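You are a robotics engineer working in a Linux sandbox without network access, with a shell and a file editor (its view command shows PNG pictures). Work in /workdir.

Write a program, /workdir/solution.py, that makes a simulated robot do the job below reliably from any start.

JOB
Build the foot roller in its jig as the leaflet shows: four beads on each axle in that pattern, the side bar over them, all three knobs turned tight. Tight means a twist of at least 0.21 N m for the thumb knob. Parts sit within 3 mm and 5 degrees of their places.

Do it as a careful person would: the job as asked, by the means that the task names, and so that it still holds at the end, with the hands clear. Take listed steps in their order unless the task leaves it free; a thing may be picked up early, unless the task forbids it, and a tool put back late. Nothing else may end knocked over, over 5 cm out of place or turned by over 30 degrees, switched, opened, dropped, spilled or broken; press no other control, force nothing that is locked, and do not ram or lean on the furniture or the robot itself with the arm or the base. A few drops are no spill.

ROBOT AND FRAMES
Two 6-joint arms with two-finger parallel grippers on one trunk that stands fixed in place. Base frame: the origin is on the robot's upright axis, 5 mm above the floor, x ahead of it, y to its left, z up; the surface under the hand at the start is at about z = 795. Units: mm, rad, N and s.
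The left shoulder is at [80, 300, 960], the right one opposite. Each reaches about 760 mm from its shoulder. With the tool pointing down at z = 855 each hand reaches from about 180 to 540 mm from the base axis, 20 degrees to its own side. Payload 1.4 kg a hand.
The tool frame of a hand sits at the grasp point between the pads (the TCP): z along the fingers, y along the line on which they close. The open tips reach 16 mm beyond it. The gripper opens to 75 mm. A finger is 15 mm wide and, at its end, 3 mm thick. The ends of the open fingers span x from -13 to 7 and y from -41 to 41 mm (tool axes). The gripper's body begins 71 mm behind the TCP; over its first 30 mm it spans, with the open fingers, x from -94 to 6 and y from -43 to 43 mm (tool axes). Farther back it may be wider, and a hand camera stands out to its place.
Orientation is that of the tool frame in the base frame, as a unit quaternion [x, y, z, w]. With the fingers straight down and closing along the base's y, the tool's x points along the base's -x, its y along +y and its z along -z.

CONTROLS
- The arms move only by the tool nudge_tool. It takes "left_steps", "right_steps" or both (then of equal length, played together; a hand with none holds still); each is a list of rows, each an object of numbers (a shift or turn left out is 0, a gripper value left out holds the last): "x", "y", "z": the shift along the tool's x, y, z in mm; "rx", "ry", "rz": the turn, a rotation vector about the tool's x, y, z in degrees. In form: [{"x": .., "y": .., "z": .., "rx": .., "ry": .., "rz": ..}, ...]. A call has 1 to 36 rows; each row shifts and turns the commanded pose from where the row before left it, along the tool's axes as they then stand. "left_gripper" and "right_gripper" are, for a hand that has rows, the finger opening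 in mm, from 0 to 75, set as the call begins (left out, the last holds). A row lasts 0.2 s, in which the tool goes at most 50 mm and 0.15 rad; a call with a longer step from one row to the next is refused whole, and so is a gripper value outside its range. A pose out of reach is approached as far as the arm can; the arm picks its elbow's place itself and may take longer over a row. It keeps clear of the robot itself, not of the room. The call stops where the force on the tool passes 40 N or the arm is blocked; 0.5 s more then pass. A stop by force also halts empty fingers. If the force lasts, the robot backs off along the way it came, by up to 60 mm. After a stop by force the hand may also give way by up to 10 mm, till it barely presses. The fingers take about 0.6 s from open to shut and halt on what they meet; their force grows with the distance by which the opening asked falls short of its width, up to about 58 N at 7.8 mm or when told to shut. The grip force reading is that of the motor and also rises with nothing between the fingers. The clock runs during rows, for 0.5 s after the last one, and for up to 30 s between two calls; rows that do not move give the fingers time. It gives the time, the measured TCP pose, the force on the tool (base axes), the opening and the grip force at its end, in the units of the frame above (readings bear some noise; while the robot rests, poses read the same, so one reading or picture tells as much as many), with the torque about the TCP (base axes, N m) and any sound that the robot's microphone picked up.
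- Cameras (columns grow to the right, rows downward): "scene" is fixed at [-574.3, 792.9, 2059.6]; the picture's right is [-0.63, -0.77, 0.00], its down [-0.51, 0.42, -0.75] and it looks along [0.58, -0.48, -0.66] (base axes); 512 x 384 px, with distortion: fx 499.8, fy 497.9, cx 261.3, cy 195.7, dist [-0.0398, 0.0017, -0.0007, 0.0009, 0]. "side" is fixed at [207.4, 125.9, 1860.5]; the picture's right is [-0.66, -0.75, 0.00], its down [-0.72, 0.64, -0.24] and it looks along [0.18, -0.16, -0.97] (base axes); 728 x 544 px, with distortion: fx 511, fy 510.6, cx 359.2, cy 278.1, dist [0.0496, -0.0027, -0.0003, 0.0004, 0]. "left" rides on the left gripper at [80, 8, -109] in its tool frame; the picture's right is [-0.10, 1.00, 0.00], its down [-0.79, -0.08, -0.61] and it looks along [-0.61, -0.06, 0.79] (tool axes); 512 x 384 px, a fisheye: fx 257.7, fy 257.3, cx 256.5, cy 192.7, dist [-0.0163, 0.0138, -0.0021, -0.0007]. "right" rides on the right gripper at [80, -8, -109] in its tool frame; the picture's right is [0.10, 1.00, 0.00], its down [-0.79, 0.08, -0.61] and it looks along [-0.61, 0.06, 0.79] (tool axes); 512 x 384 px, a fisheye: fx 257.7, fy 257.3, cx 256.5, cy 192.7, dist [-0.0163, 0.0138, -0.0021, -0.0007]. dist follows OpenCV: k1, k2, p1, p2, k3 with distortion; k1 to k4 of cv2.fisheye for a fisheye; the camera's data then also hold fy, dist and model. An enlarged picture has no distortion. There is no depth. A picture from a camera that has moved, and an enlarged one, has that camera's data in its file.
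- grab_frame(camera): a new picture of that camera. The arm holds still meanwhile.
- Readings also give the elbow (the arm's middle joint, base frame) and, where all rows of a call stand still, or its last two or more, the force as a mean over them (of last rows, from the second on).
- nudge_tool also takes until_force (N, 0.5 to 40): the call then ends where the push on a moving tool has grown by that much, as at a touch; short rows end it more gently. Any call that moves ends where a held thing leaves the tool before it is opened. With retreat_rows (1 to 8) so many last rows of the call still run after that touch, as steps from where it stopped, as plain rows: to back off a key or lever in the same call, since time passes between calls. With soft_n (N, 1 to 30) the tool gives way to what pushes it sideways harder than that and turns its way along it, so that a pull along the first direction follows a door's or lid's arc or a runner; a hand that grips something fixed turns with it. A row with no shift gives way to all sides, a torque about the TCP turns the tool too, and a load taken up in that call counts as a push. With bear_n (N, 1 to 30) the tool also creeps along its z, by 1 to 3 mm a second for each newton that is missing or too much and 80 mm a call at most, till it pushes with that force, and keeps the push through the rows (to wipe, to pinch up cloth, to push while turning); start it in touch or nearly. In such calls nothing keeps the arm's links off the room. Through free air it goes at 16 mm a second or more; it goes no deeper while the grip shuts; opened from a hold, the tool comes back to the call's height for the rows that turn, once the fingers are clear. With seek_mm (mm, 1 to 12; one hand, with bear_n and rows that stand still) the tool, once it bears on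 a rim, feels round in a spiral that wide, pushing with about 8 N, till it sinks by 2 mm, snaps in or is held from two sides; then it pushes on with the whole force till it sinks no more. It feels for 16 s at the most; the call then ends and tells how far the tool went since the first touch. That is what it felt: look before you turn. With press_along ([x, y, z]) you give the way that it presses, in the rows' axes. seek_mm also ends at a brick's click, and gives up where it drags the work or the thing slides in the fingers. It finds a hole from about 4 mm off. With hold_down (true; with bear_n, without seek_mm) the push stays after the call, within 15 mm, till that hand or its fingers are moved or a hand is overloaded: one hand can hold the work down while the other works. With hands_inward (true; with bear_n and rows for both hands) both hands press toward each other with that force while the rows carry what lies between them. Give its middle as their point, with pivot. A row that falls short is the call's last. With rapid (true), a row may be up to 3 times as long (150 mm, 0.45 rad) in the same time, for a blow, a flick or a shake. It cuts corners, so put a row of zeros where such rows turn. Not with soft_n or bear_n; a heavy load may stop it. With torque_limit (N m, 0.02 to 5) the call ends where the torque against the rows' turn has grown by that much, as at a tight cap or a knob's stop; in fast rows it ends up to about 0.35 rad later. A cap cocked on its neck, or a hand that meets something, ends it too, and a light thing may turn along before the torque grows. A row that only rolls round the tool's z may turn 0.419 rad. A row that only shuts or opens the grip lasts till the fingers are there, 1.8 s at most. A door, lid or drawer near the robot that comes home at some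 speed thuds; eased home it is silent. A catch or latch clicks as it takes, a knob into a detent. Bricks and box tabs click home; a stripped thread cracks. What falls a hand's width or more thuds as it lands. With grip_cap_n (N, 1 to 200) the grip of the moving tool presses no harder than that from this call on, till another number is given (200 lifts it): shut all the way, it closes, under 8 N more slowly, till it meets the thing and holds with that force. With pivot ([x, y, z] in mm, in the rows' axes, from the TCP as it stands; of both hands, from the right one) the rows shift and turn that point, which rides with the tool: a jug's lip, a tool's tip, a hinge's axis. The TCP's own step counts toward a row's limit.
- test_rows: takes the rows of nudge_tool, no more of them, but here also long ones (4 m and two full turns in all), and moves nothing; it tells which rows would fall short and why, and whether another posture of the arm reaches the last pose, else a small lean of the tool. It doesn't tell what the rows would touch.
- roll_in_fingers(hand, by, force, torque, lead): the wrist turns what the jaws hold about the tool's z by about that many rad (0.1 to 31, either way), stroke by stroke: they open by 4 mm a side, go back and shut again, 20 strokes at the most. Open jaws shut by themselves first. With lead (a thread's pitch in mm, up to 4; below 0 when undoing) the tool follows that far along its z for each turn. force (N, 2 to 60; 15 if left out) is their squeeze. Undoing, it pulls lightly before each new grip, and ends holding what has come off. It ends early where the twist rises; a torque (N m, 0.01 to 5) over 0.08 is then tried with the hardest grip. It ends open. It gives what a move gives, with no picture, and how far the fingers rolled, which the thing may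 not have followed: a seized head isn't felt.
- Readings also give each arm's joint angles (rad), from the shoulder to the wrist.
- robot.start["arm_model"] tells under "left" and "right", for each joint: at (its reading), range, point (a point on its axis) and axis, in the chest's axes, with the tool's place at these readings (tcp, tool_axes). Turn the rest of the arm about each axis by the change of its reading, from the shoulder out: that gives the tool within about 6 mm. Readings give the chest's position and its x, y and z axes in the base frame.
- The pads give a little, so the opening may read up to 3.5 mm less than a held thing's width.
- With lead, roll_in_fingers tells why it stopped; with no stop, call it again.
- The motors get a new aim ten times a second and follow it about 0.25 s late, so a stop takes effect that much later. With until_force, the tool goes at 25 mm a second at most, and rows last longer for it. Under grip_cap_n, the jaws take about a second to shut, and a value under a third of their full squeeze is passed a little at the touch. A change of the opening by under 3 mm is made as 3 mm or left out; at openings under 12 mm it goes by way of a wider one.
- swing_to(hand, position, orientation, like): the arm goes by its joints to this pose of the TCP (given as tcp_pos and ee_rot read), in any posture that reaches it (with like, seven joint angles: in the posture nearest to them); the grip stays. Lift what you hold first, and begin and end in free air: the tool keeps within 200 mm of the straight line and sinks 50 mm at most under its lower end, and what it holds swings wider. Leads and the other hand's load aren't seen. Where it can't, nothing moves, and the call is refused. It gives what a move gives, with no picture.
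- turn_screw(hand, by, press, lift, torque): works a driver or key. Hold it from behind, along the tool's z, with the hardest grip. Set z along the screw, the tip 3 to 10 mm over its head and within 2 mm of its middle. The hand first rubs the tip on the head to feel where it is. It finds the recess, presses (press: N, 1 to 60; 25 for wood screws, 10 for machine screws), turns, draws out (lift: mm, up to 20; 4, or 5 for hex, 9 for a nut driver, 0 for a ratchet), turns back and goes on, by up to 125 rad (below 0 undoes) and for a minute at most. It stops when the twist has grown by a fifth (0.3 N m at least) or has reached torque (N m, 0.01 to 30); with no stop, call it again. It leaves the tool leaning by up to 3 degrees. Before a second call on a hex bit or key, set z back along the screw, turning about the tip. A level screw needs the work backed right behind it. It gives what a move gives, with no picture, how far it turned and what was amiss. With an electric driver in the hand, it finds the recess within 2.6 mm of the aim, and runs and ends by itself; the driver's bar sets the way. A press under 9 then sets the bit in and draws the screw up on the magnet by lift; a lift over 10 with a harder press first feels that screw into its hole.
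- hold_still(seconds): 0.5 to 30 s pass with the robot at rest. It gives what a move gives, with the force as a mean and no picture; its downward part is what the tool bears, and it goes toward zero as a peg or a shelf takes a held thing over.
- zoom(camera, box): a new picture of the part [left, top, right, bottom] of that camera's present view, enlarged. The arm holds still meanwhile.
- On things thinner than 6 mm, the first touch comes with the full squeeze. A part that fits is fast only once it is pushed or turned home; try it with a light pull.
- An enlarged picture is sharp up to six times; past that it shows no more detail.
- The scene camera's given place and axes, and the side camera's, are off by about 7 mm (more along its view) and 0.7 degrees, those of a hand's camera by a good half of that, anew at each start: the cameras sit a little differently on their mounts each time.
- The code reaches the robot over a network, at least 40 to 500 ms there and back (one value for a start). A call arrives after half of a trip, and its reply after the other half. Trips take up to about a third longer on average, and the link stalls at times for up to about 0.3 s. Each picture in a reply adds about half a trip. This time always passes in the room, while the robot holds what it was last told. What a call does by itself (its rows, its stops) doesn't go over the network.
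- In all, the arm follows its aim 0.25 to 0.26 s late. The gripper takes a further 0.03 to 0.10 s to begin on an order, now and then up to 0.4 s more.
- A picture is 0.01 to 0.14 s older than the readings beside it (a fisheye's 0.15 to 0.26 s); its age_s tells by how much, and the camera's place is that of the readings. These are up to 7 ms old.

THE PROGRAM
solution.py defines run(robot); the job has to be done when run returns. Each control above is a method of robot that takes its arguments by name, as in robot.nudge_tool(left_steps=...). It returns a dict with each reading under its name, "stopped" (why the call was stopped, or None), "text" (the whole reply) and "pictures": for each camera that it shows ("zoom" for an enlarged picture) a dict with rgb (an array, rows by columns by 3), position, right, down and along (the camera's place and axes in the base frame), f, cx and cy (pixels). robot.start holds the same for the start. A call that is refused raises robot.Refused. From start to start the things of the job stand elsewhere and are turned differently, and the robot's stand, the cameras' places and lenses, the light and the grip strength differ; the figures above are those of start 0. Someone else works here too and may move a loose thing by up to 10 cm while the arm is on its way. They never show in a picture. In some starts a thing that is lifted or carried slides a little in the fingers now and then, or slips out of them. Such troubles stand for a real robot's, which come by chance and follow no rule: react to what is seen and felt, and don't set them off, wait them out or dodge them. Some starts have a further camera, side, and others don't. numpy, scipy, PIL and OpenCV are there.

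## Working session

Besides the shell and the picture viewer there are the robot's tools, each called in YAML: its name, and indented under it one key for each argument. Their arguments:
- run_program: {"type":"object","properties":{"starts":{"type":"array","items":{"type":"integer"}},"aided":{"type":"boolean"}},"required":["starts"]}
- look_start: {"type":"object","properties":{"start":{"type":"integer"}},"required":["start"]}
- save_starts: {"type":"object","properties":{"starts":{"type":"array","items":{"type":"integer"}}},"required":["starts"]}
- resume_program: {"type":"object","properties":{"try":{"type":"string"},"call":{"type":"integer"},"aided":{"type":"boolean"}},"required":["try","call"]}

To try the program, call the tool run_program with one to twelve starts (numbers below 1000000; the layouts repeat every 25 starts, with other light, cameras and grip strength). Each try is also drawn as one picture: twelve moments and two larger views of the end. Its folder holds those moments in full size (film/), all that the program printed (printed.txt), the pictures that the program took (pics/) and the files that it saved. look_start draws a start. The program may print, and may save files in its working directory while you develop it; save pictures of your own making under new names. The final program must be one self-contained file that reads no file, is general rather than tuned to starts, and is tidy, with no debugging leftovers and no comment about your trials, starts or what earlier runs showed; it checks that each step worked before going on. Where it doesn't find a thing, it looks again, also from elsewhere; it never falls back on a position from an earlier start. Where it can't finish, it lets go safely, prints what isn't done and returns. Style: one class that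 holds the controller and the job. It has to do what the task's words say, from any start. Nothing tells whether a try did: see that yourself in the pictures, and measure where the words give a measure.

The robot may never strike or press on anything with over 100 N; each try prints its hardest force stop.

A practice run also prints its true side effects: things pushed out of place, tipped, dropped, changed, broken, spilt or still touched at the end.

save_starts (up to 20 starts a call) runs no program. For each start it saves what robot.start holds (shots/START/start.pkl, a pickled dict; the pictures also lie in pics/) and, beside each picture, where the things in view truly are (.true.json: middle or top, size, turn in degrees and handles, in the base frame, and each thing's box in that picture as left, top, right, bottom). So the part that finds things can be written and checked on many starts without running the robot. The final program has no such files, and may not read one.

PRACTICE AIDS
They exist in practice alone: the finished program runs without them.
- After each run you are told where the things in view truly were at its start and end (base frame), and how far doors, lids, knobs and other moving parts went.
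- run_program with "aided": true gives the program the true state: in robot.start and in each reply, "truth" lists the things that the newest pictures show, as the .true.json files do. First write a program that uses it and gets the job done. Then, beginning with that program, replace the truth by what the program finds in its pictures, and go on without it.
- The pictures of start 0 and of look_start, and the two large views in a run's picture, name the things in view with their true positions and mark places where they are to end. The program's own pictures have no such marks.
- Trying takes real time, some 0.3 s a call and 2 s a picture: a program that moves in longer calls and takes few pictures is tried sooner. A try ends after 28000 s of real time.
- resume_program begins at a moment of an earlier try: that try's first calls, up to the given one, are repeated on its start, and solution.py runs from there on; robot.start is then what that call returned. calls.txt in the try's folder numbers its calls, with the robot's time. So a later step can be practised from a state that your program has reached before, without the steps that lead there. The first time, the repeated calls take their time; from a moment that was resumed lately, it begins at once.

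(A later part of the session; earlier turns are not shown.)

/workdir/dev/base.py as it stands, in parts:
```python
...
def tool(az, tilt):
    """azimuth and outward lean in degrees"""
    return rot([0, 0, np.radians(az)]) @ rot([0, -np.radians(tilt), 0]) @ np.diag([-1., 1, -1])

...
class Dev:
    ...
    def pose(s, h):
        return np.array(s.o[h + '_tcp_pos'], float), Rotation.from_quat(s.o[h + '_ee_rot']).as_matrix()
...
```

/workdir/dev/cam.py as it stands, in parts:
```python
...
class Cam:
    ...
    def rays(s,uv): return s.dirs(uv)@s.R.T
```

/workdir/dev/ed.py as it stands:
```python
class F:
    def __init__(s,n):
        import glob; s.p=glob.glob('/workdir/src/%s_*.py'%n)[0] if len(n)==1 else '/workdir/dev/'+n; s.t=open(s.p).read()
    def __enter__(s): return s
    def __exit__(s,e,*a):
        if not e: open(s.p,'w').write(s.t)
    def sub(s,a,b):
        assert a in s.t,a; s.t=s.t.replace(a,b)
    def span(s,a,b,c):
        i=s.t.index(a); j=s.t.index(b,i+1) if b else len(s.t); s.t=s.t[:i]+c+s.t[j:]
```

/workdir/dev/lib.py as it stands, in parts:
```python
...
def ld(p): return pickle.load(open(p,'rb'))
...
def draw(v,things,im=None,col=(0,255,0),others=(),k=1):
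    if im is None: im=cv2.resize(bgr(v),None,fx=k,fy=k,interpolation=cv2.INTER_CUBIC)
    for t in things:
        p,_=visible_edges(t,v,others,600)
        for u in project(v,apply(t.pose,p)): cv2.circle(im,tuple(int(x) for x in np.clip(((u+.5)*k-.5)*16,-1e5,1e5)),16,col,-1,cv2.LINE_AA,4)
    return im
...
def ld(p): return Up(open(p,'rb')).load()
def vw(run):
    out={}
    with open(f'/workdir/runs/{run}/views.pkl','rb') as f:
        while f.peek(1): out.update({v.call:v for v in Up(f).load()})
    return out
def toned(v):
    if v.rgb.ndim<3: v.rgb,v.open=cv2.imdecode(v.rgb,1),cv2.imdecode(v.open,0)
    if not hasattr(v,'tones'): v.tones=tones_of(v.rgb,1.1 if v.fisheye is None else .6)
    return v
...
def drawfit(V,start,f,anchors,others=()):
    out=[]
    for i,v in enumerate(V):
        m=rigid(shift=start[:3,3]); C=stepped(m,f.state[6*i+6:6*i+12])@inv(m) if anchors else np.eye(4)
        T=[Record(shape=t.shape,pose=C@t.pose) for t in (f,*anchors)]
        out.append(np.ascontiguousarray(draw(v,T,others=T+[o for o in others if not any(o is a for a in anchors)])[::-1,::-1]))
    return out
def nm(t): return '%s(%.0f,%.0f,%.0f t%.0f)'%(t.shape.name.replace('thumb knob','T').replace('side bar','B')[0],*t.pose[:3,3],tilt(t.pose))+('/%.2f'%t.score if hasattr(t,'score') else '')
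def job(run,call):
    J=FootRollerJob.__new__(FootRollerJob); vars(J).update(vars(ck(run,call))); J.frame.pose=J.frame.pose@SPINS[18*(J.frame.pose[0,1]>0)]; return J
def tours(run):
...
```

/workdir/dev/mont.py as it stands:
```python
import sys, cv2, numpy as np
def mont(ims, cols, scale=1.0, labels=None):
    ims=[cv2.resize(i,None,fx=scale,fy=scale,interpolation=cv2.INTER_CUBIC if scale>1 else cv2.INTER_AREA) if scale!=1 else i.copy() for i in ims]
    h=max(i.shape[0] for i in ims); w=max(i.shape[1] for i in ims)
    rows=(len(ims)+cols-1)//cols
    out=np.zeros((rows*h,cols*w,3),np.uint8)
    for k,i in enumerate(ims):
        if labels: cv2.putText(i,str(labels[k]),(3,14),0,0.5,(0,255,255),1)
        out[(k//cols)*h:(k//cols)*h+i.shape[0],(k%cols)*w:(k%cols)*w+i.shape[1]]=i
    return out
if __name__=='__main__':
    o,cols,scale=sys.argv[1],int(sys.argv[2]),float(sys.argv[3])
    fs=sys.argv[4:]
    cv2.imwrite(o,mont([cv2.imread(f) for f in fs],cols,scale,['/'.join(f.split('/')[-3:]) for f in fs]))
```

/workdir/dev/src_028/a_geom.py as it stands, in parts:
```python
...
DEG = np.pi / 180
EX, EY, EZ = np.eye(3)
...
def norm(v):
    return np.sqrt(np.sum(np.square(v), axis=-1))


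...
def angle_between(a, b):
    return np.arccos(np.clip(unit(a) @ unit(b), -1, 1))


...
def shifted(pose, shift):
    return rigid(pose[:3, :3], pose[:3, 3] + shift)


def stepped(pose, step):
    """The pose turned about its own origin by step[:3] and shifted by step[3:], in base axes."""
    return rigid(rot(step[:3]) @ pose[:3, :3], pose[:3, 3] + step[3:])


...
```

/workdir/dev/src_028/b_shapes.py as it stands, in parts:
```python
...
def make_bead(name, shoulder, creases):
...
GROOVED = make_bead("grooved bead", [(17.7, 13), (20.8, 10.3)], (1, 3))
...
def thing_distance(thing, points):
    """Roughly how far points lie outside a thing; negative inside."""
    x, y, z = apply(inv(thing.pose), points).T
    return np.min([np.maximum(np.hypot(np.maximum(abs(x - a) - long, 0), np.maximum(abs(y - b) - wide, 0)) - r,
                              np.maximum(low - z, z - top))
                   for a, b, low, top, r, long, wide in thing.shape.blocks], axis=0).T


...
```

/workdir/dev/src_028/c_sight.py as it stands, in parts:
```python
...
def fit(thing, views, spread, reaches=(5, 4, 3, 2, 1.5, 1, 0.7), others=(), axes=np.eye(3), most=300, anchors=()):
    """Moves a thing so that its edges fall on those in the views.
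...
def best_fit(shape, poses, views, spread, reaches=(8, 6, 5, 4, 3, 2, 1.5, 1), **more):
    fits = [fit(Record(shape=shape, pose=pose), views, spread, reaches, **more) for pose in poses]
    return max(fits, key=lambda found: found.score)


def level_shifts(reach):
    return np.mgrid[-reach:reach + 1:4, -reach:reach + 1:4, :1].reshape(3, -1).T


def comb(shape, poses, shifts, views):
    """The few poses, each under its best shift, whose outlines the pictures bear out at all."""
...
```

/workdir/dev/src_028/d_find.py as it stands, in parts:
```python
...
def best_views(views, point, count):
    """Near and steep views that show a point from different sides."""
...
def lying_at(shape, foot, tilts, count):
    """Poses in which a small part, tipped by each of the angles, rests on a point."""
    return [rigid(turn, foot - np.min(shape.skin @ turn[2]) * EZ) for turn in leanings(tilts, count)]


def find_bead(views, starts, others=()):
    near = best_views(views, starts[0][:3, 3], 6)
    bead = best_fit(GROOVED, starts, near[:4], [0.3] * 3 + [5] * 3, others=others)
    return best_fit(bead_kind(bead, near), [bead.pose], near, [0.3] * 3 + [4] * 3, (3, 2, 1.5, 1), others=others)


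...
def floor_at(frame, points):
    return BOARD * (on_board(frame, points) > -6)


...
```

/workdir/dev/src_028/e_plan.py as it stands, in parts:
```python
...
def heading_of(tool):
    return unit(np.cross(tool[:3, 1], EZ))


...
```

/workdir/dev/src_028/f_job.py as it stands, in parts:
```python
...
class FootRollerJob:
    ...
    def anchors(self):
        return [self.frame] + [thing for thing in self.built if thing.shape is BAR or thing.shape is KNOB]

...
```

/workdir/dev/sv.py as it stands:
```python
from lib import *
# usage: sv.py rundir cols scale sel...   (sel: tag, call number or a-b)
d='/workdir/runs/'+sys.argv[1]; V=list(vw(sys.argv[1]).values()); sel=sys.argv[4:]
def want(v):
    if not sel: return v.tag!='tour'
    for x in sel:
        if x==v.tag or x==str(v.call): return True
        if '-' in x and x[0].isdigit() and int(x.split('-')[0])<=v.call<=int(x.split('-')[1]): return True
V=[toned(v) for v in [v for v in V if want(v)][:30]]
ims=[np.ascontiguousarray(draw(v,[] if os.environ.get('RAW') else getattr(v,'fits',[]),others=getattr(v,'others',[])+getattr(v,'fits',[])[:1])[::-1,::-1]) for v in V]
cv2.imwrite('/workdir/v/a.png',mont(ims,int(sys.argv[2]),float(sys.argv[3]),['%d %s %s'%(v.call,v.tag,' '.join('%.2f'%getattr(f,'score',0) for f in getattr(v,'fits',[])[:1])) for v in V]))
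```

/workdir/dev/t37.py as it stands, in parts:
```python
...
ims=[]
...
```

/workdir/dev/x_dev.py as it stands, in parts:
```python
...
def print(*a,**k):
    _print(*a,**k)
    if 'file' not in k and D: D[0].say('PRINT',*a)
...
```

```bash
cd /workdir && L(){ awk -v a=$2 -v b=$3 '{c=substr($1,2)+0} c>=a&&c<=b' runs/$1/log.txt | cut -c1-150; }; L 028_start41 442 500; echo; L 028_start41 673 681; echo;  L 028_start41 1010 1075; echo; grep -E 'PRINT' runs/028_start44/log.txt
```

```text
[442 734]   fit@441 height_of 0.33 [0.1 0.4 0.0 | -0.4 -0.0 0.6] [59.9  0.4 65.6] [-1.5 -0.3  0.8 -1.4 -0.2 -0.2]
[442 734] CK STEP 9 smooth bead t=1442
[442 734] take left s(515,236,13 t0) lean 55 head -12 merit -2.8
[449 752]   settle True 1 [0.3 -0.8 0.3 | 1.1 -0.1 1.5]
[452 757]   fit@452 see_load 0.71 [0.4 -0.1 0.0 | 0.3 0.5 0.4]
[452 757]   fit@447 take 0.60 [-0.0 0.1 -0.1 | -0.3 0.9 -0.1]
[452 757]  gap 40.8 load [-0.83 -0.   -0.56  2.23  0.47  5.05]
[456 768]  way lean 56 head -25 low 0 sweep 0 merit -8.5 eye [ 333. -362.  187.]
[459 769]   fit@458 see_load 0.66 [-0.5 -0.1 0.0 | 1.5 -0.1 -0.9] [  0.8  -3.2 155.1] [-1.6  0.3  1.  -0.1  0.2  0.7]
[461 772]   settle True 2 [0.5 1.2 -0.9 | 0.0 0.1 -0.5]
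[462 775]   sink 15.8 [-0.4, 1.2, -0.2]
[464 775]   fit@463 see_load 0.69 [0.2 0.1 -0.0 | -0.3 -0.3 0.4] [ -1.2  -1.2 131. ] [-0.9  0.4  0.6  0.   0.3  0.6]
[467 776]   fit@466 see_load 0.66 [-1.0 -2.4 -0.0 | 0.0 0.4 -1.0] [ -0.   -1.1 124.1] [-1.5  0.3  1.9 -0.1  0.2  0.4]
[472 782]   settle True 5 [-0.2 -0.5 -3.1 | 0.4 -0.9 0.6]
[473 785]   sink 8.0 [-3.3, 3.4, 1.0]
[475 785]   fit@474 see_load 0.69 [-0.3 -0.0 -0.1 | -0.3 -0.5 1.7] [ -1.3  -0.4 117.2] [-0.9  0.6  0.2 -0.1  0.1  0.7]
[478 787]   fit@477 see_load 0.68 [0.1 0.0 0.0 | 0.9 0.8 -0.6] [  0.   -3.8 128.1] [-1.9 -0.1  0.9  0.   0.2  0.6]
[479 788]   settle True 1 [0.6 1.0 -0.5 | -0.3 0.8 -0.7]
[480 791]   sink 4.8 [-2.6, 2.2, 1.7]
[482 791]   fit@481 see_load 0.62 [0.0 -0.2 0.0 | -0.4 -0.3 0.7] [ -1.8  -2.  118.3] [-1.6  0.3  0.4 -0.1  0.   0.6]
[485 794]   fit@484 see_load 0.62 [0.1 0.3 0.0 | 0.2 0.2 -1.3] [ -0.6  -3.  123.6] [-1.9  0.1  1.6 -0.   0.1  0.5]
[489 798]   settle True 4 [0.9 1.1 1.1 | -0.5 0.2 -2.0]
[490 801]   sink 4.1 [-4.7, 5.0, 1.0]
[492 801]   fit@491 see_load 0.60 [0.1 -0.3 0.1 | -0.2 -0.5 1.7] [ -2.1  -2.4 118.5] [-1.5  0.6  0.  -0.1 -0.1  0.6]
[495 803]   fit@494 see_load 0.58 [0.0 0.1 -0.0 | -1.1 -0.7 -1.7] [ -3.6   1.2 122.1] [-0.3  1.1  1.7 -0.2  0.   0.6]

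[673 1083] parts s(514,237,12 t0)/0.71 B(420,-148,25 t0)/0.70 T(356,-97,20 t0)/0.64 T(327,-195,20 t0)/0.61 T(599,-245,11 t8)/0.52 g(584,-327,22 t30)/0
[673 1083] take left s(514,237,12 t0) lean 55 head -8 merit -3.2
[677 1121]   settle True 0 [0.0 0.1 0.0 | -0.8 0.7 0.0]
[680 1126]   fit@680 see_load 0.65 [-0.1 -2.5 0.0 | -0.5 1.4 1.0]
[680 1126]   fit@676 take 0.63 [0.0 -0.1 -0.0 | -0.5 0.6 0.8]
[680 1126]  gap 40.5 load [-0.79 -0.   -0.61  0.77  0.6   5.17]
[680 1126] PRINT Looking again, as the smooth bead lies too far askew in the fingers.
[681 1128] set_down s(514,237,12 t0)

[1010 1757]   fit@1009 height_of 0.48 [-0.0 0.0 0.0 | -0.2 -0.1 0.9] [59.9  0.2 91.9] [-0.7  0.6  0.9 -0.  -0.4  0.5]
[1010 1757] CK STEP 12 side bar t=2600
[1010 1757] take right B(420,-148,25 t0) lean 50 head 85 merit 3.2
[1016 1775]   settle True 0 [-0.1 0.1 0.0 | -0.3 -0.4 -1.1]
[1019 1780]   fit@1019 see_load 0.51 [0.3 0.1 0.2 | -0.8 0.9 0.3]
[1019 1780]   fit@1015 take 0.72 [0.0 0.0 -0.1 | 0.0 -1.7 0.1]
[1019 1780]  gap 54.6 load [-0.2 0.4 -0.2 | -1.1 -1.0 -1.1]
[1023 1793]  way lean 50 head 84 low 0 sweep 0 merit -7.1 eye [253. -77. 179.]
[1026 1794]   fit@1025 see_load 0.55 [-0.7 -0.2 -0.6 | -0.6 0.4 0.2] [  1.6   3.  147.8] [-1.  -0.5  0.8  1.5 -0.4 -0.9]
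[1030 1799]   settle True 4 [0.1 0.4 0.1 | -0.2 -0.4 0.5]
[1032 1799]   fit@1031 see_load 0.55 [0.0 0.3 -0.3 | 0.3 -0.3 -0.1] [ -0.7  -0.2 142.4] [-1.3 -0.4  1.   1.4 -0.1 -1. ]
[1034 1801]   settle True 2 [0.1 0.4 0.3 | -0.1 -0.6 2.0]
[1036 1801]   fit@1035 see_load 0.54 [0.0 0.1 -0.5 | 0.8 -0.1 -0.2] [ -0.6  -0.8 143.7] [-1.2 -0.5  1.   1.3 -0.2 -0.7]
[1036 1801]   settle True 0 [0.2 0.5 -0.2 | 0.7 -0.7 1.7]
[1037 1805]   sink 7.3 [-0.9, -0.7, 1.4]
[1039 1805]   fit@1038 see_load 0.55 [0.1 0.2 0.4 | -0.3 0.2 0.3] [ -0.2  -1.4 136.7] [-1.5 -0.4  1.2  1.2 -0.3 -1. ]
[1042 1807]   fit@1041 see_load 0.55 [-0.2 0.1 0.1 | 0.4 -0.4 -0.5] [ -1.7   0.1 144.6] [-1.1 -0.5  0.9  0.7 -0.1 -0.6]
[1046 1811]   settle True 4 [0.3 0.1 0.1 | 0.0 -0.5 -0.2]
[1048 1811]   fit@1047 see_load 0.53 [0.1 0.0 -0.9 | 1.6 0.0 -0.2] [ -0.3  -1.7 141.6] [-1.4 -0.4  1.1  0.1 -0.3 -0.3]
[1050 1814]   settle True 2 [0.3 -0.1 0.1 | -0.1 -0.5 1.7]
[1052 1814]   fit@1051 see_load 0.54 [-0.0 0.2 -0.9 | 0.1 -0.1 -0.1] [ -0.6  -0.  143.6] [-1.5 -0.4  1.   1.2 -0.5 -0.3]
[1056 1818]   settle True 4 [-0.3 -0.0 0.1 | -0.2 -0.4 1.8]
[1058 1818]   fit@1057 see_load 0.51 [-0.1 0.2 0.8 | -1.1 0.0 0.0] [ -0.5   1.2 143.8] [-1.4 -0.4  1.   1.3 -0.2 -0.4]
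[1059 1820]   settle True 1 [-0.3 0.5 0.4 | -0.2 -0.4 0.3]
[1060 1822]   sink 5.7 [-3.3, 0.2, 0.5]
[1062 1822]   fit@1061 see_load 0.55 [0.2 -0.2 0.3 | -0.9 0.1 0.8] [  0.7  -0.4 137.5] [-1.2 -0.3  0.9  1.9 -0.3 -1.1]
[1065 1824]   fit@1064 see_load 0.55 [-0.2 -0.2 -0.7 | 1.0 -0.4 -0.6] [ -0.6  -0.3 145.1] [-1.2 -0.4  0.9  1.5 -0.  -0.6]
[1068 1828]   settle True 3 [-0.2 1.0 0.0 | -0.5 -0.4 -1.8]
[1070 1828]   fit@1069 see_load 0.60 [0.1 0.0 0.3 | 0.0 0.0 -0.1] [  1.1   0.4 140.1] [-1.3 -0.3  0.9  1.2 -0.  -0.5]
[1070 1828]   settle True 0 [-0.1 1.0 0.3 | -0.5 -0.4 -1.9]
[1071 1832]   sink 2.5 [-4.3, -0.5, 3.0]
[1073 1832]   fit@1072 see_load 0.59 [0.2 -0.3 0.7 | -0.7 0.4 0.7] [  1.2   0.8 138.3] [-1.4 -0.2  1.   1.  -0.1 -1.1]

[605 1314] PRINT Looking again, as the grooved bead doesn't go on its axle.
[1252 2986] PRINT The foot roller is built and its three knobs are tight.
```

```bash
cd /workdir && cat > dev/t46.py <<'E'
import sys,glob,re,numpy as np
from collections import Counter
C={k:Counter() for k in ('bead','bar','knob')}
for r in sys.argv[1:]:
  for f in sorted(glob.glob('/workdir/runs/%s_*/log.txt'%r)):
    for blk in re.split(r'CK STEP ',open(f).read())[1:]:
        head=blk.split('\n')[0].split(); n=len(re.findall(r'sink ',blk))-len(re.findall('set_down',blk)); k=head[2]; C[k][n]+=1
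        if n>(4 if k=='bead' else 2): print(f.split('/')[3],head[0],k,n,re.findall(r'\[(\d+) \d+\] take (\w+)',blk),re.findall(r'way (lean.*?) low.*merit (\S+)',blk)[:1])
for k in C: print(k,sorted(C[k].items()))
E
python3 dev/t46.py 023 028;  L(){ awk -v a=$2 -v b=$3 '{c=substr($1,2)+0} c>=a&&c<=b' runs/$1/log.txt | cut -c1-130; }; L 028_start44 440 530 | grep -A32 CK | tail -33
```

```text
023_start12 3 bead 8 [('156', 'left')] [('lean 48 head -24', '-4.3')]
023_start12 6 bead 8 [('392', 'right')] [('lean 44 head 56', '-2.8')]
023_start12 7 bead 5 [('469', 'right')] [('lean 62 head 46', '-4.2')]
023_start22 4 bead 5 [('263', 'right')] [('lean 49 head 43', '-1.3')]
023_start5 4 bead 6 [('193', 'right')] [('lean 48 head 40', '-1.4')]
023_start9 12 bar 4 [('475', 'right')] [('lean 35 head 85', '-3.0')]
028_start35 11 bead 5 [('448', 'left')] [('lean 25 head -40', '-3.1')]
028_start36 8 bead 5 [('354', 'left')] [('lean 54 head -49', '-2.4')]
028_start39 3 bead 5 [('166', 'right')] [('lean 48 head 12', '-3.3')]
028_start41 0 bead 5 [('70', 'right')] [('lean 51 head 5', '-5.4')]
028_start41 2 bead 5 [('157', 'left')] [('lean 52 head -55', '-3.3')]
028_start41 9 bead 11 [('442', 'left'), ('673', 'left'), ('789', 'left')] [('lean 56 head -25', '-8.5')]
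028_start41 12 bar 8 [('1010', 'right'), ('1309', 'right')] [('lean 50 head 84', '-7.1')]
028_start42 9 bead 5 [('395', 'left')] [('lean 40 head -62', '-1.8')]
028_start44 11 bead 10 [('457', 'left'), ('719', 'left')] [('lean 43 head -57', '-0.4')]
028_start44 12 bar 4 [('751', 'right')] [('lean 30 head 83', '-4.0')]
bead [(0, 4), (2, 236), (3, 24), (4, 2), (5, 8), (6, 1), (8, 2), (10, 1), (11, 1)]
bar [(1, 14), (2, 3), (4, 2), (8, 1)]
knob [(0, 2), (1, 56), (2, 2)]
[457 1058] CK STEP 11 grooved bead t=1757
[457 1058] take left g(473,152,18 t17) lean 45 head 70 merit 9.6
[463 1082]   settle True 0 [0.1 0.3 -0.3 | -0.4 -1.2 0.8]
[466 1087]   fit@466 see_load 0.41 [2.1 -0.2 -0.0 | -0.5 -0.3 0.3]
[466 1087]   fit@462 take 0.50 [0.1 -0.5 0.3 | 1.4 1.0 -0.2]
[466 1087]  gap 40.6 load [-0.68 -0.   -0.73 -0.39  0.49  6.47]
[471 1106]  way lean 43 head -57 low 0 sweep 0 merit -0.4 eye [ 219. -233.  189.]
[474 1108]   fit@473 see_load 0.56 [1.1 0.7 0.1 | 0.5 0.7 -1.1] [ 61.3  -3.3 153. ] [-0.5 -1.   0.8 -0.4 -0.6 -1.3]
[481 1122]   settle True 7 [0.4 0.3 -2.1 | 0.2 -0.6 -0.8]
[482 1125]   sink 13.5 [-0.8, 0.6, -0.2]
[484 1125]   fit@483 see_load 0.43 [4.1 2.7 -0.0 | -0.7 -0.9 1.8] [ 58.2   0.  134.3] [ 0.5 -0.6 -0.4 -0.7 -0.8 -1.1]
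[487 1130]   fit@486 see_load 0.53 [-4.1 -3.1 0.0 | 1.6 0.7 -2.2] [ 59.9  -2.3 119.7] [-1.8 -0.3  1.2 -0.8 -0.8 -1.1]
[489 1137]   settle True 2 [-1.1 -0.7 0.7 | -0.2 -0.2 2.5]
[490 1140]   sink 9.7 [-2.3, 2.9, 1.5]
[492 1140]   fit@491 see_load 0.48 [2.7 1.8 -0.0 | -4.1 6.1 3.0] [ 65.7   4.5 118.6] [-0.2 -0.  -0.1 -0.2 -0.6 -0.4]
[495 1146]   fit@494 see_load 0.41 [0.9 0.1 -0.0 | -0.6 1.4 -1.7] [ 63.9   3.  120.2] [ 0.2 -0.3  1.6  0.1 -0.4  0.1]
[510 1168]   settle False 15 [0.5 0.8 -2.4 | -1.3 3.8 -2.3]
[511 1172]   sink 2.7 [-3.7, 4.6, 3.1]
[513 1172]   fit@512 see_load 0.47 [0.3 -1.0 0.0 | 0.6 0.3 1.9] [ 64.1   0.9 119.9] [-0.2 -0.8 -0.5  0.3 -0.8  0.4]
[516 1177]   fit@515 see_load 0.41 [0.2 -0.0 -0.0 | -0.5 0.5 -0.6] [ 64.6   1.  121.6] [ 0.2 -0.8  0.3  0.  -1.  -1. ]
```

```bash
cd /workdir/dev && export OMP_NUM_THREADS=1 && python3 sv.py 028_start44 4 0.6 472-513
```

```text
(no output)
```

View /workdir/v/a.png

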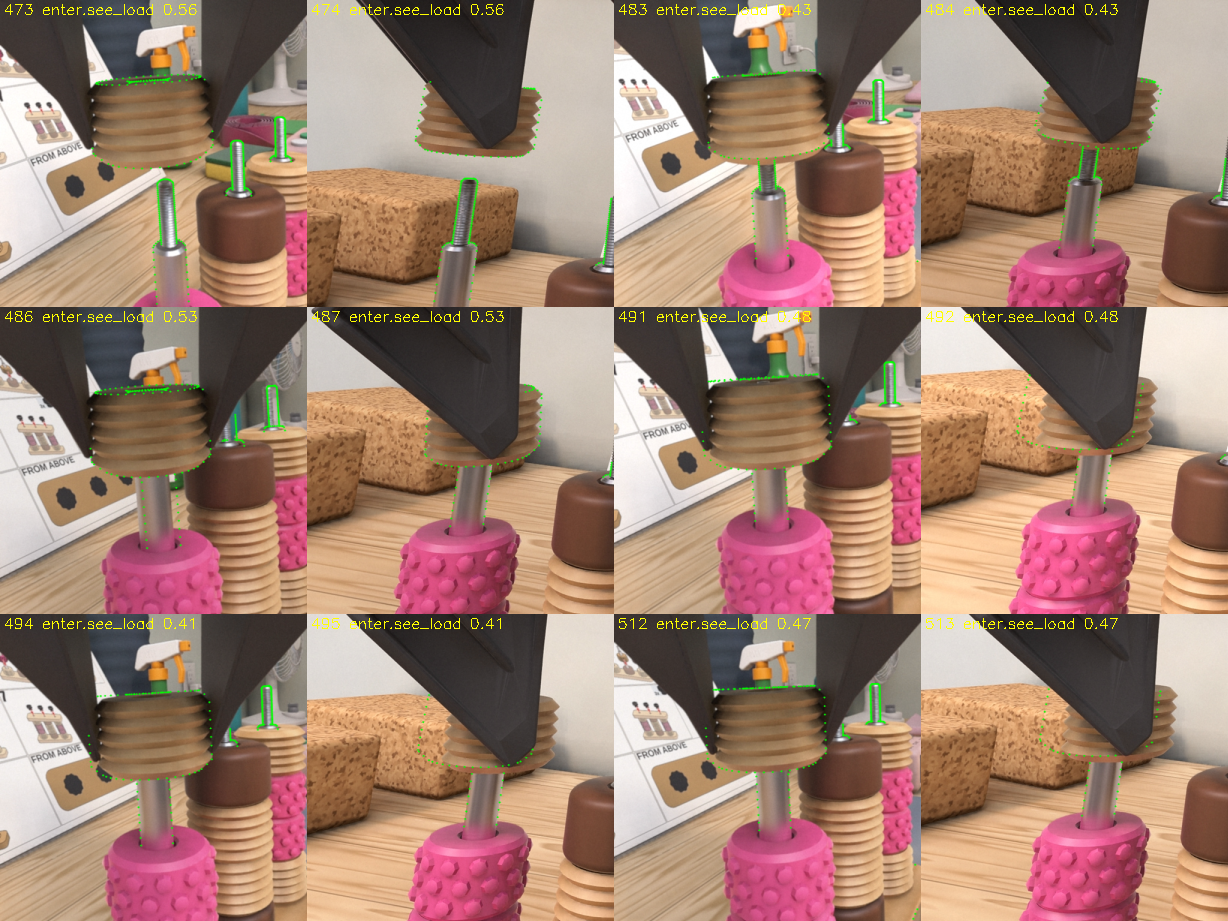

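```bash
cd /workdir/dev && export OMP_NUM_THREADS=1 && cat > e.py <<'E'
from ed import F
with F('c') as f:
    f.sub("shown = thing_distance(thing, rays[:, :14]).min(axis=1) > -0.7","shown = thing_distance(thing, rays[:, :14]).min(axis=1) > np.clip(thing_distance(thing, points) - 0.2, -3.5, -0.7)")
E
python3 e.py; cat > t47.py <<'E'
from lib import *
ZZ=make_bead("grooved bead", [(18, 13), (21, 10.4),(18,7.8),(21,5.2),(18,2.6),(21,0.05)], (1, 3))
ZC=make_bead("grooved bead", [(18, 13), (21, 10.4),(18,7.8),(21,5.2),(18,2.6),(21,0.05)], (1, 3,4,6,8))
rng=np.random.default_rng(0); ims=[]; R=[]
for run in sys.argv[1:]:
    V=vw(run)
    for c,v in V.items():
        if v.tag=='enter.see_load' and v.hand=='left' and v.fits and v.fits[0].shape is GROOVED and (c<530 or c>700):
            J=job(run,c); W=[toned(v),toned(V[c+1])]; tool=min((h[0] for h in v.hands),key=lambda T:norm((T-v.start)[:3,3]))
            terms=dict(views=W,spread=[0.03,0.1,0.03,3,2,3],axes=tool[:3,:3],others=J.built,anchors=[J.frame]); row=[]
            P=[stepped(v.start,np.r_[tool[:3,1]*rng.normal()*.04,tool[:3,:3]@(rng.normal(size=3)*[1.5,1,1.5])]) for _ in range(2)]
            for sh in (GROOVED,ZZ,ZC):
                f=fit(Record(shape=sh,pose=v.start),**terms); G=[fit(Record(shape=sh,pose=p),**terms) for p in P]
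                row+=[f.score,norm((f.pose-v.start)[:3,3]),angle_between(f.pose[:3,2],v.start[:3,2])/DEG,max(norm((g.pose-f.pose)[:3,3]) for g in G)]
                if run.endswith('44') and c in (483,491) : ims+=[cv2.resize(x,(400,400)) for x in drawfit(W,v.start,f,[J.frame],J.built)]
            R.append(row)
R=np.array(R); print(len(R)); print(np.percentile(R,[10,50,90,100],axis=0))
if ims: cv2.imwrite('../v/a.png',np.vstack([np.hstack(ims[i:i+6:2]) for i in (0,1,7)]))
E
python3 t47.py 028_start44 028_start35 & python3 t47.py 028_start41 028_start39 > o2.txt; wait; cat o2.txt
```

```text
63
[[0.36 0.68 0.08 0.03 0.34 0.61 0.13 0.02 0.38 0.63 0.1  0.02]
 [0.5  1.14 0.39 0.15 0.53 1.14 0.4  0.09 0.49 1.16 0.34 0.23]
 [0.59 2.04 3.07 2.24 0.59 1.85 1.81 1.86 0.56 1.92 1.36 3.29]
 [0.64 5.81 4.95 6.   0.62 5.85 4.03 7.37 0.59 5.87 3.11 9.26]]
60
[[0.41 0.34 0.11 0.03 0.4  0.34 0.12 0.02 0.36 0.38 0.17 0.02]
 [0.5  1.04 0.4  0.17 0.52 0.88 0.4  0.11 0.48 0.87 0.35 0.13]
 [0.58 2.3  1.94 2.62 0.57 2.56 1.6  2.14 0.55 3.11 2.3  4.01]
 [0.64 4.84 5.69 4.77 0.63 5.13 2.82 6.82 0.59 5.04 3.85 5.41]]
```

View /workdir/v/a.png

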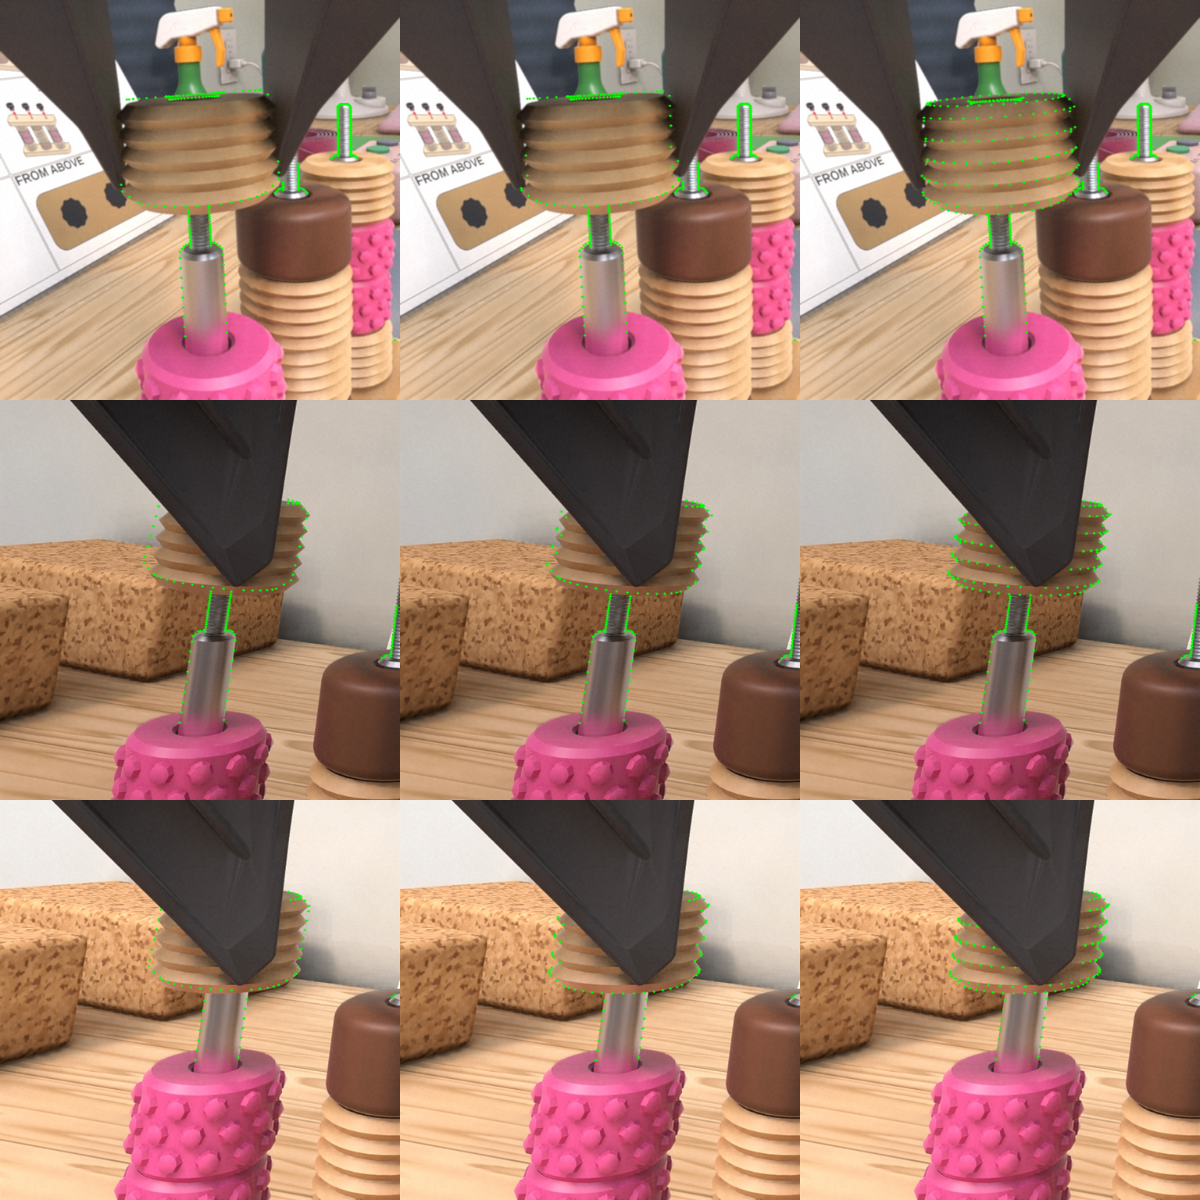

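```bash
cd /workdir/dev && export OMP_NUM_THREADS=1 && cat > t48.py <<'E'
from lib import *
ZZ=make_bead("grooved bead", [(18, 13), (21, 10.4),(18,7.8),(21,5.2),(18,2.6),(21,0.05)], (1, 3))
ZC=make_bead("grooved bead", [(18, 13), (21, 10.4),(18,7.8),(21,5.2),(18,2.6),(21,0.05)], (1, 3,4))
rng=np.random.default_rng(0); R={}
for run in sys.argv[1:]:
    V=vw(run)
    for c,v in V.items():
        if v.tag=='enter.see_load' and v.hand=='left' and v.fits and (c<490 or c>700) and (v.fits[0].shape is GROOVED or c%2):
            J=job(run,c); W=[toned(v),toned(V[c+1])]; tool=min((h[0] for h in v.hands),key=lambda T:norm((T-v.start)[:3,3]))
            terms=dict(views=W,spread=[0.03,0.1,0.03,3,2,3],axes=tool[:3,:3],others=J.built,anchors=J.anchors())
            P=[stepped(v.start,np.r_[tool[:3,1]*rng.normal()*.04,tool[:3,:3]@(rng.normal(size=3)*[1.5,1,1.5])]) for _ in range(2)]
            def one(sh,p): return fit(Record(shape=sh,pose=p),**terms)
            def ms(sh,p):
                h=heading_of(tool)
                return max([one(sh,p),best_fit(sh,[shifted(p,2.5*w) for w in (0*h,h,-h,EZ,-EZ)],reaches=(3,2,2,1.5,1,0.7),**terms)],key=lambda f:f.score)
            s0=v.fits[0].shape
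            for n,sh,g in ((('G',GROOVED,ms),('ZZ',ZZ,ms),('ZC',ZC,ms)) if s0 is GROOVED else ((s0.name+'1',s0,one),(s0.name,s0,ms))):
                f=g(sh,v.start); G=[g(sh,p) for p in P]
                R.setdefault(n,[]).append([f.score,norm((f.pose-v.start)[:3,3]),angle_between(f.pose[:3,2],v.start[:3,2])/DEG,max(norm((g.pose-f.pose)[:3,3]) for g in G)])
            del v.tones,V[c+1].tones
for n in sorted(R): print(n,len(R[n]),*np.percentile(R[n],[10,50,90,100],axis=0).T)
E
python3 t48.py 028_start44 028_start35 & python3 t48.py 028_start41 028_start39 > o2.txt; wait; cat o2.txt
```

```text
G 56 [0.46 0.55 0.59 0.64] [0.68 1.18 1.66 5.86] [0.08 0.33 1.18 4.79] [0.04 0.08 2.2  8.65]
ZC 56 [0.43 0.49 0.56 0.58] [0.62 1.19 1.71 5.66] [0.11 0.32 1.24 4.86] [0.02 0.05 1.16 8.53]
ZZ 56 [0.47 0.55 0.6  0.62] [0.62 1.17 1.69 5.9 ] [0.14 0.37 1.29 4.89] [0.03 0.06 1.54 8.45]
knobbly bead 18 [0.41 0.47 0.53 0.56] [0.38 1.04 2.52 4.33] [0.32 0.66 1.93 4.51] [0.07 0.6  2.17 6.01]
knobbly bead1 18 [0.38 0.41 0.51 0.55] [0.61 1.18 2.14 4.64] [0.23 0.61 1.86 4.38] [0.08 0.19 1.67 2.56]
side bar 8 [0.55 0.57 0.61 0.64] [0.65 0.88 1.32 1.39] [0.1  0.27 0.64 0.69] [0.14 0.23 0.9  1.01]
side bar1 8 [0.55 0.56 0.61 0.63] [0.53 0.82 1.33 1.38] [0.1  0.29 0.47 0.62] [0.14 0.19 0.66 1.04]
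smooth bead 8 [0.52 0.58 0.66 0.71] [0.45 0.85 1.78 2.14] [0.19 0.3  1.37 3.39] [0.02 0.03 0.05 0.06]
smooth bead1 8 [0.51 0.57 0.66 0.71] [0.45 0.86 1.78 2.14] [0.2  0.28 1.36 3.39] [0.01 0.03 0.05 0.05]
thumb knob 10 [0.46 0.51 0.54 0.58] [0.41 1.04 3.04 3.23] [0.25 0.59 1.54 1.55] [0.02 0.05 0.09 0.1 ]
thumb knob1 10 [0.45 0.51 0.54 0.58] [0.46 1.04 3.26 3.66] [0.28 0.86 1.49 1.56] [0.02 0.04 0.08 0.12]
G 60 [0.44 0.54 0.6  0.65] [0.36 1.01 3.   6.2 ] [0.1  0.34 1.69 4.04] [0.02 0.07 1.97 7.56]
ZC 60 [0.43 0.49 0.53 0.59] [0.38 0.91 4.39 6.93] [0.13 0.33 2.28 4.53] [0.02 0.06 4.11 8.23]
ZZ 60 [0.44 0.55 0.59 0.63] [0.34 0.99 3.78 6.38] [0.1  0.35 1.78 3.9 ] [0.03 0.07 1.57 6.09]
knobbly bead 20 [0.39 0.47 0.54 0.59] [0.53 1.16 3.16 3.59] [0.13 0.45 2.78 3.88] [0.03 0.13 2.87 6.36]
knobbly bead1 20 [0.35 0.42 0.54 0.59] [0.76 1.63 3.43 5.4 ] [0.21 1.22 2.44 4.82] [0.04 0.09 3.44 5.19]
side bar 20 [0.53 0.56 0.6  0.63] [0.32 0.58 1.23 1.59] [0.05 0.2  0.38 0.72] [0.15 0.37 0.59 2.21]
side bar1 20 [0.52 0.55 0.59 0.63] [0.34 0.65 1.16 1.66] [0.06 0.2  0.39 0.78] [0.13 0.24 0.78 5.48]
smooth bead 13 [0.57 0.59 0.71 0.72] [0.58 0.83 1.47 1.91] [0.05 0.16 0.36 0.66] [0.02 0.03 0.14 0.39]
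smooth bead1 13 [0.54 0.59 0.69 0.71] [0.57 0.83 1.56 1.92] [0.1  0.17 0.52 0.66] [0.02 0.03 0.43 0.68]
thumb knob 10 [0.46 0.49 0.53 0.54] [0.48 0.97 3.1  3.49] [0.36 0.68 1.37 1.75] [0.01 0.03 0.06 0.09]
thumb knob1 10 [0.46 0.49 0.53 0.53] [0.48 0.97 2.99 3.48] [0.36 0.61 1.54 1.75] [0.01 0.03 0.07 0.07]
```

```bash
cd /workdir/dev && export OMP_NUM_THREADS=1 && grep -h -E 'fit@[0-9]+ take' ../runs/028_*/log.txt | awk '{print $5}' | sort | head -12 | tr '\n' ' '; grep -E 'fit@[0-9]+ take 0.[0-3]' ../runs/028_*/log.txt | cut -c1-120; grep -h -m1 parts ../runs/028_*/log.txt | awk '{print NF-3,$(NF-1),$NF}'; python3 - <<'E'
from lib import *
print([len(t) for t in tours('028_start41')])
V=vw('028_start41'); ims=[]
for c,v in V.items():
    if v.tag=='take' and c>800: toned(v); ims.append(cv2.putText(cv2.resize(draw(v,v.fits,others=v.others)[::-1,::-1],(300,300)),'%d %.2f'%(c,v.fits[0].score),(3,15),0,.5,(0,255,255)))
ims=ims[-8:]
cv2.imwrite('../v/a.png',np.vstack([np.hstack(ims[:4]),np.hstack(ims[4:])]))
E
```

```text
0.08 0.31 0.41 0.42 0.43 0.45 0.47 0.47 0.47 0.47 0.47 0.48 ../runs/028_start41/log.txt:[1593 2862]   fit@1593 take 0.31 [-0.1 -0.0 0.1 | 3.6 -1.3 0.2]
../runs/028_start43/log.txt:[466 903]   fit@466 take 0.08 [-0.0 0.2 0.0 | 4.0 -1.0 0.8]
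32 g(345,347,13 t0)/0.48
32 g(606,36,18 t18)/0.48
32 g(427,-385,13 t0)/0.53
32 g(524,-249,20 t32)/0.52
32 g(315,243,19 t21)/0.55
32 g(811,-62,14 t34)/0.45
32 g(442,-359,22 t0)/0.60
32 g(230,147,13 t0)/0.49
32 g(473,152,18 t17)/0.51
32 g(448,-463,13 t0)/0.46
32 g(387,292,18 t19)/0.50
32 g(226,-8,18 t17)/0.55
[34, 33, 32, 33, 34, 33]
```

View /workdir/v/a.png

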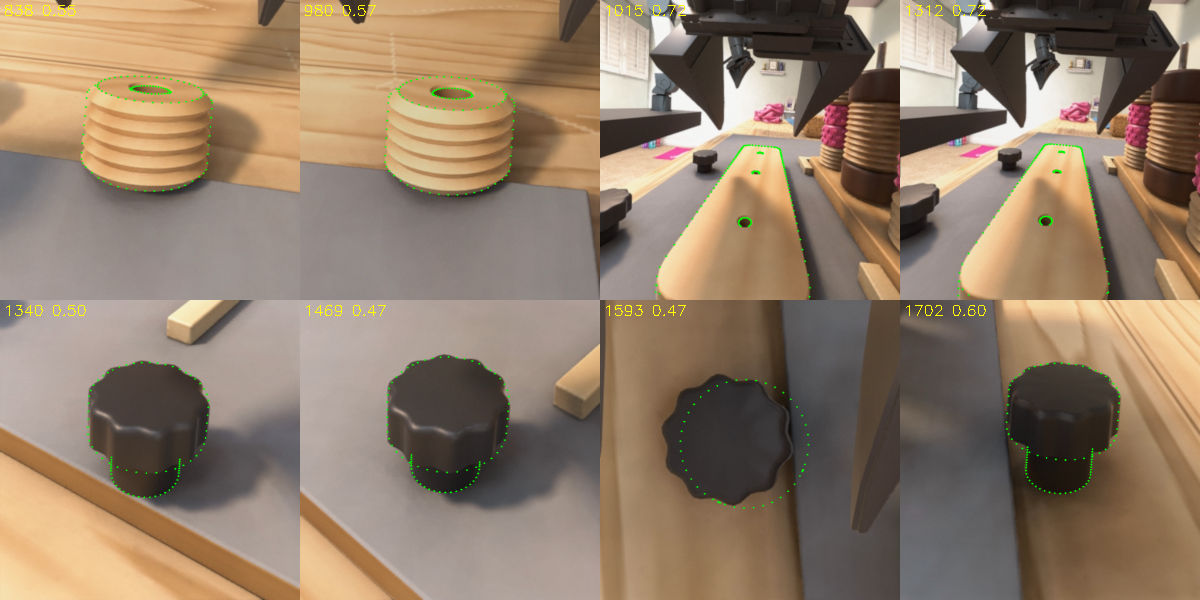

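```bash
cd /workdir/dev && export OMP_NUM_THREADS=1 && cat > t49.py <<'E'
from lib import *
ZZ=make_bead("grooved bead", [(18, 13), (21, 10.4),(18,7.8),(21,5.2),(18,2.6),(21,0.05)], (1, 3))
for run in ('028_start41','028_start44'):
    A=vw(run); V=[toned(v) for v in tours(run)[1]]; J=job(run,V[0].call)
    for t in job(run,9999).things+J.things+[Record(shape=GROOVED,pose=job(run,980).things[0].pose)][:0]:
        if t.shape is GROOVED:
            near=best_views(V,t.pose[:3,3],6); print(*[nm(best_fit(s,[t.pose],near,[0.3]*3+[4]*3,(3,2,1.5,1))) for s in (GROOVED,ZZ)])
    R=[];H=[]
    for c,v in A.items():
        if v.fits and v.fits[0].shape is GROOVED and v.tag=='take':
            R.append([best_fit(s,[v.start],[toned(v)],[0.02,0.02,0.03,4,4,1.5],others=v.others).score for s in (GROOVED,ZZ)])
        if v.fits and v.fits[0].shape is GROOVED and v.tag=='height_of' and v.hand=='left':
            J=job(run,c); Fs=[best_fit(s,[shifted(v.start,z*EZ) for z in (0,5)],[toned(v),toned(A[c+1])],[0.01,0.01,0.003,0.4,0.4,4],(5,4,3,2,1.5,1,.7),others=J.built,anchors=J.anchors()) for s in (GROOVED,ZZ)]
            H.append([f.score for f in Fs]+[(f.pose-v.start)[2,3] for f in Fs])
    print(np.array(R).T); print(np.array(H).T)
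for run,p,name,V,hint,fr in ld('lying.pkl'):
    if name[0]=='g':
        V=[toned(v) for v in V]; foot=p*[1,1,0]+floor_at(Record(pose=fr),p)*EZ; near=best_views(V,p,6)
        S=comb(GROOVED,lying_at(GROOVED,foot,[0,35,75,105],7),level_shifts(12),near[:5])
        if S: b=find_bead(V,S); print(nm(b),nm(best_fit(ZZ,[b.pose],near,[0.3]*3+[4]*3,(3,2,1.5,1))))
E
python3 t49.py
```

```text
g(584,-327,21 t29)/0.37 g(584,-327,21 t29)/0.33
g(812,-63,13 t33)/0.32 g(812,-65,13 t33)/0.30
[[0.62 0.66 0.68 0.53 0.55 0.57]
 [0.64 0.69 0.67 0.55 0.59 0.61]]
[[0.39 0.33 0.4  0.44 0.48 0.04 0.04 0.48]
 [0.43 0.36 0.43 0.44 0.5  0.04 0.04 0.52]
 [1.1  1.17 0.78 0.96 0.69 6.01 5.94 0.86]
 [1.03 1.03 0.82 0.85 0.62 6.09 6.08 0.77]]
g(475,154,15 t15)/0.49 g(475,154,15 t15)/0.44
[[0.64 0.61 0.67 0.68 0.62 0.5  0.52]
 [0.65 0.66 0.68 0.66 0.62 0.55 0.56]]
[[ 0.39  0.43  0.42  0.31  0.4   0.09  0.08  0.43]
 [ 0.43  0.46  0.46  0.37  0.39  0.07  0.08  0.47]
 [ 1.13  1.06  0.79  0.74  0.57  0.99 -1.67  0.93]
 [ 1.04  0.94  0.78  0.75  0.55 -1.47 -1.58  0.82]]
g(384,194,29 t90)/0.57 g(384,194,29 t91)/0.49
g(392,23,29 t92)/0.44 g(392,23,29 t92)/0.36
g(552,-116,29 t90)/0.47 g(552,-116,29 t89)/0.38
g(447,379,21 t90)/0.45 g(447,379,21 t90)/0.40
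g(570,-439,31 t93)/0.31 g(570,-439,31 t93)/0.26
g(622,-43,21 t89)/0.42 g(622,-43,21 t89)/0.34
g(393,-60,29 t90)/0.53 g(393,-60,28 t89)/0.45
```

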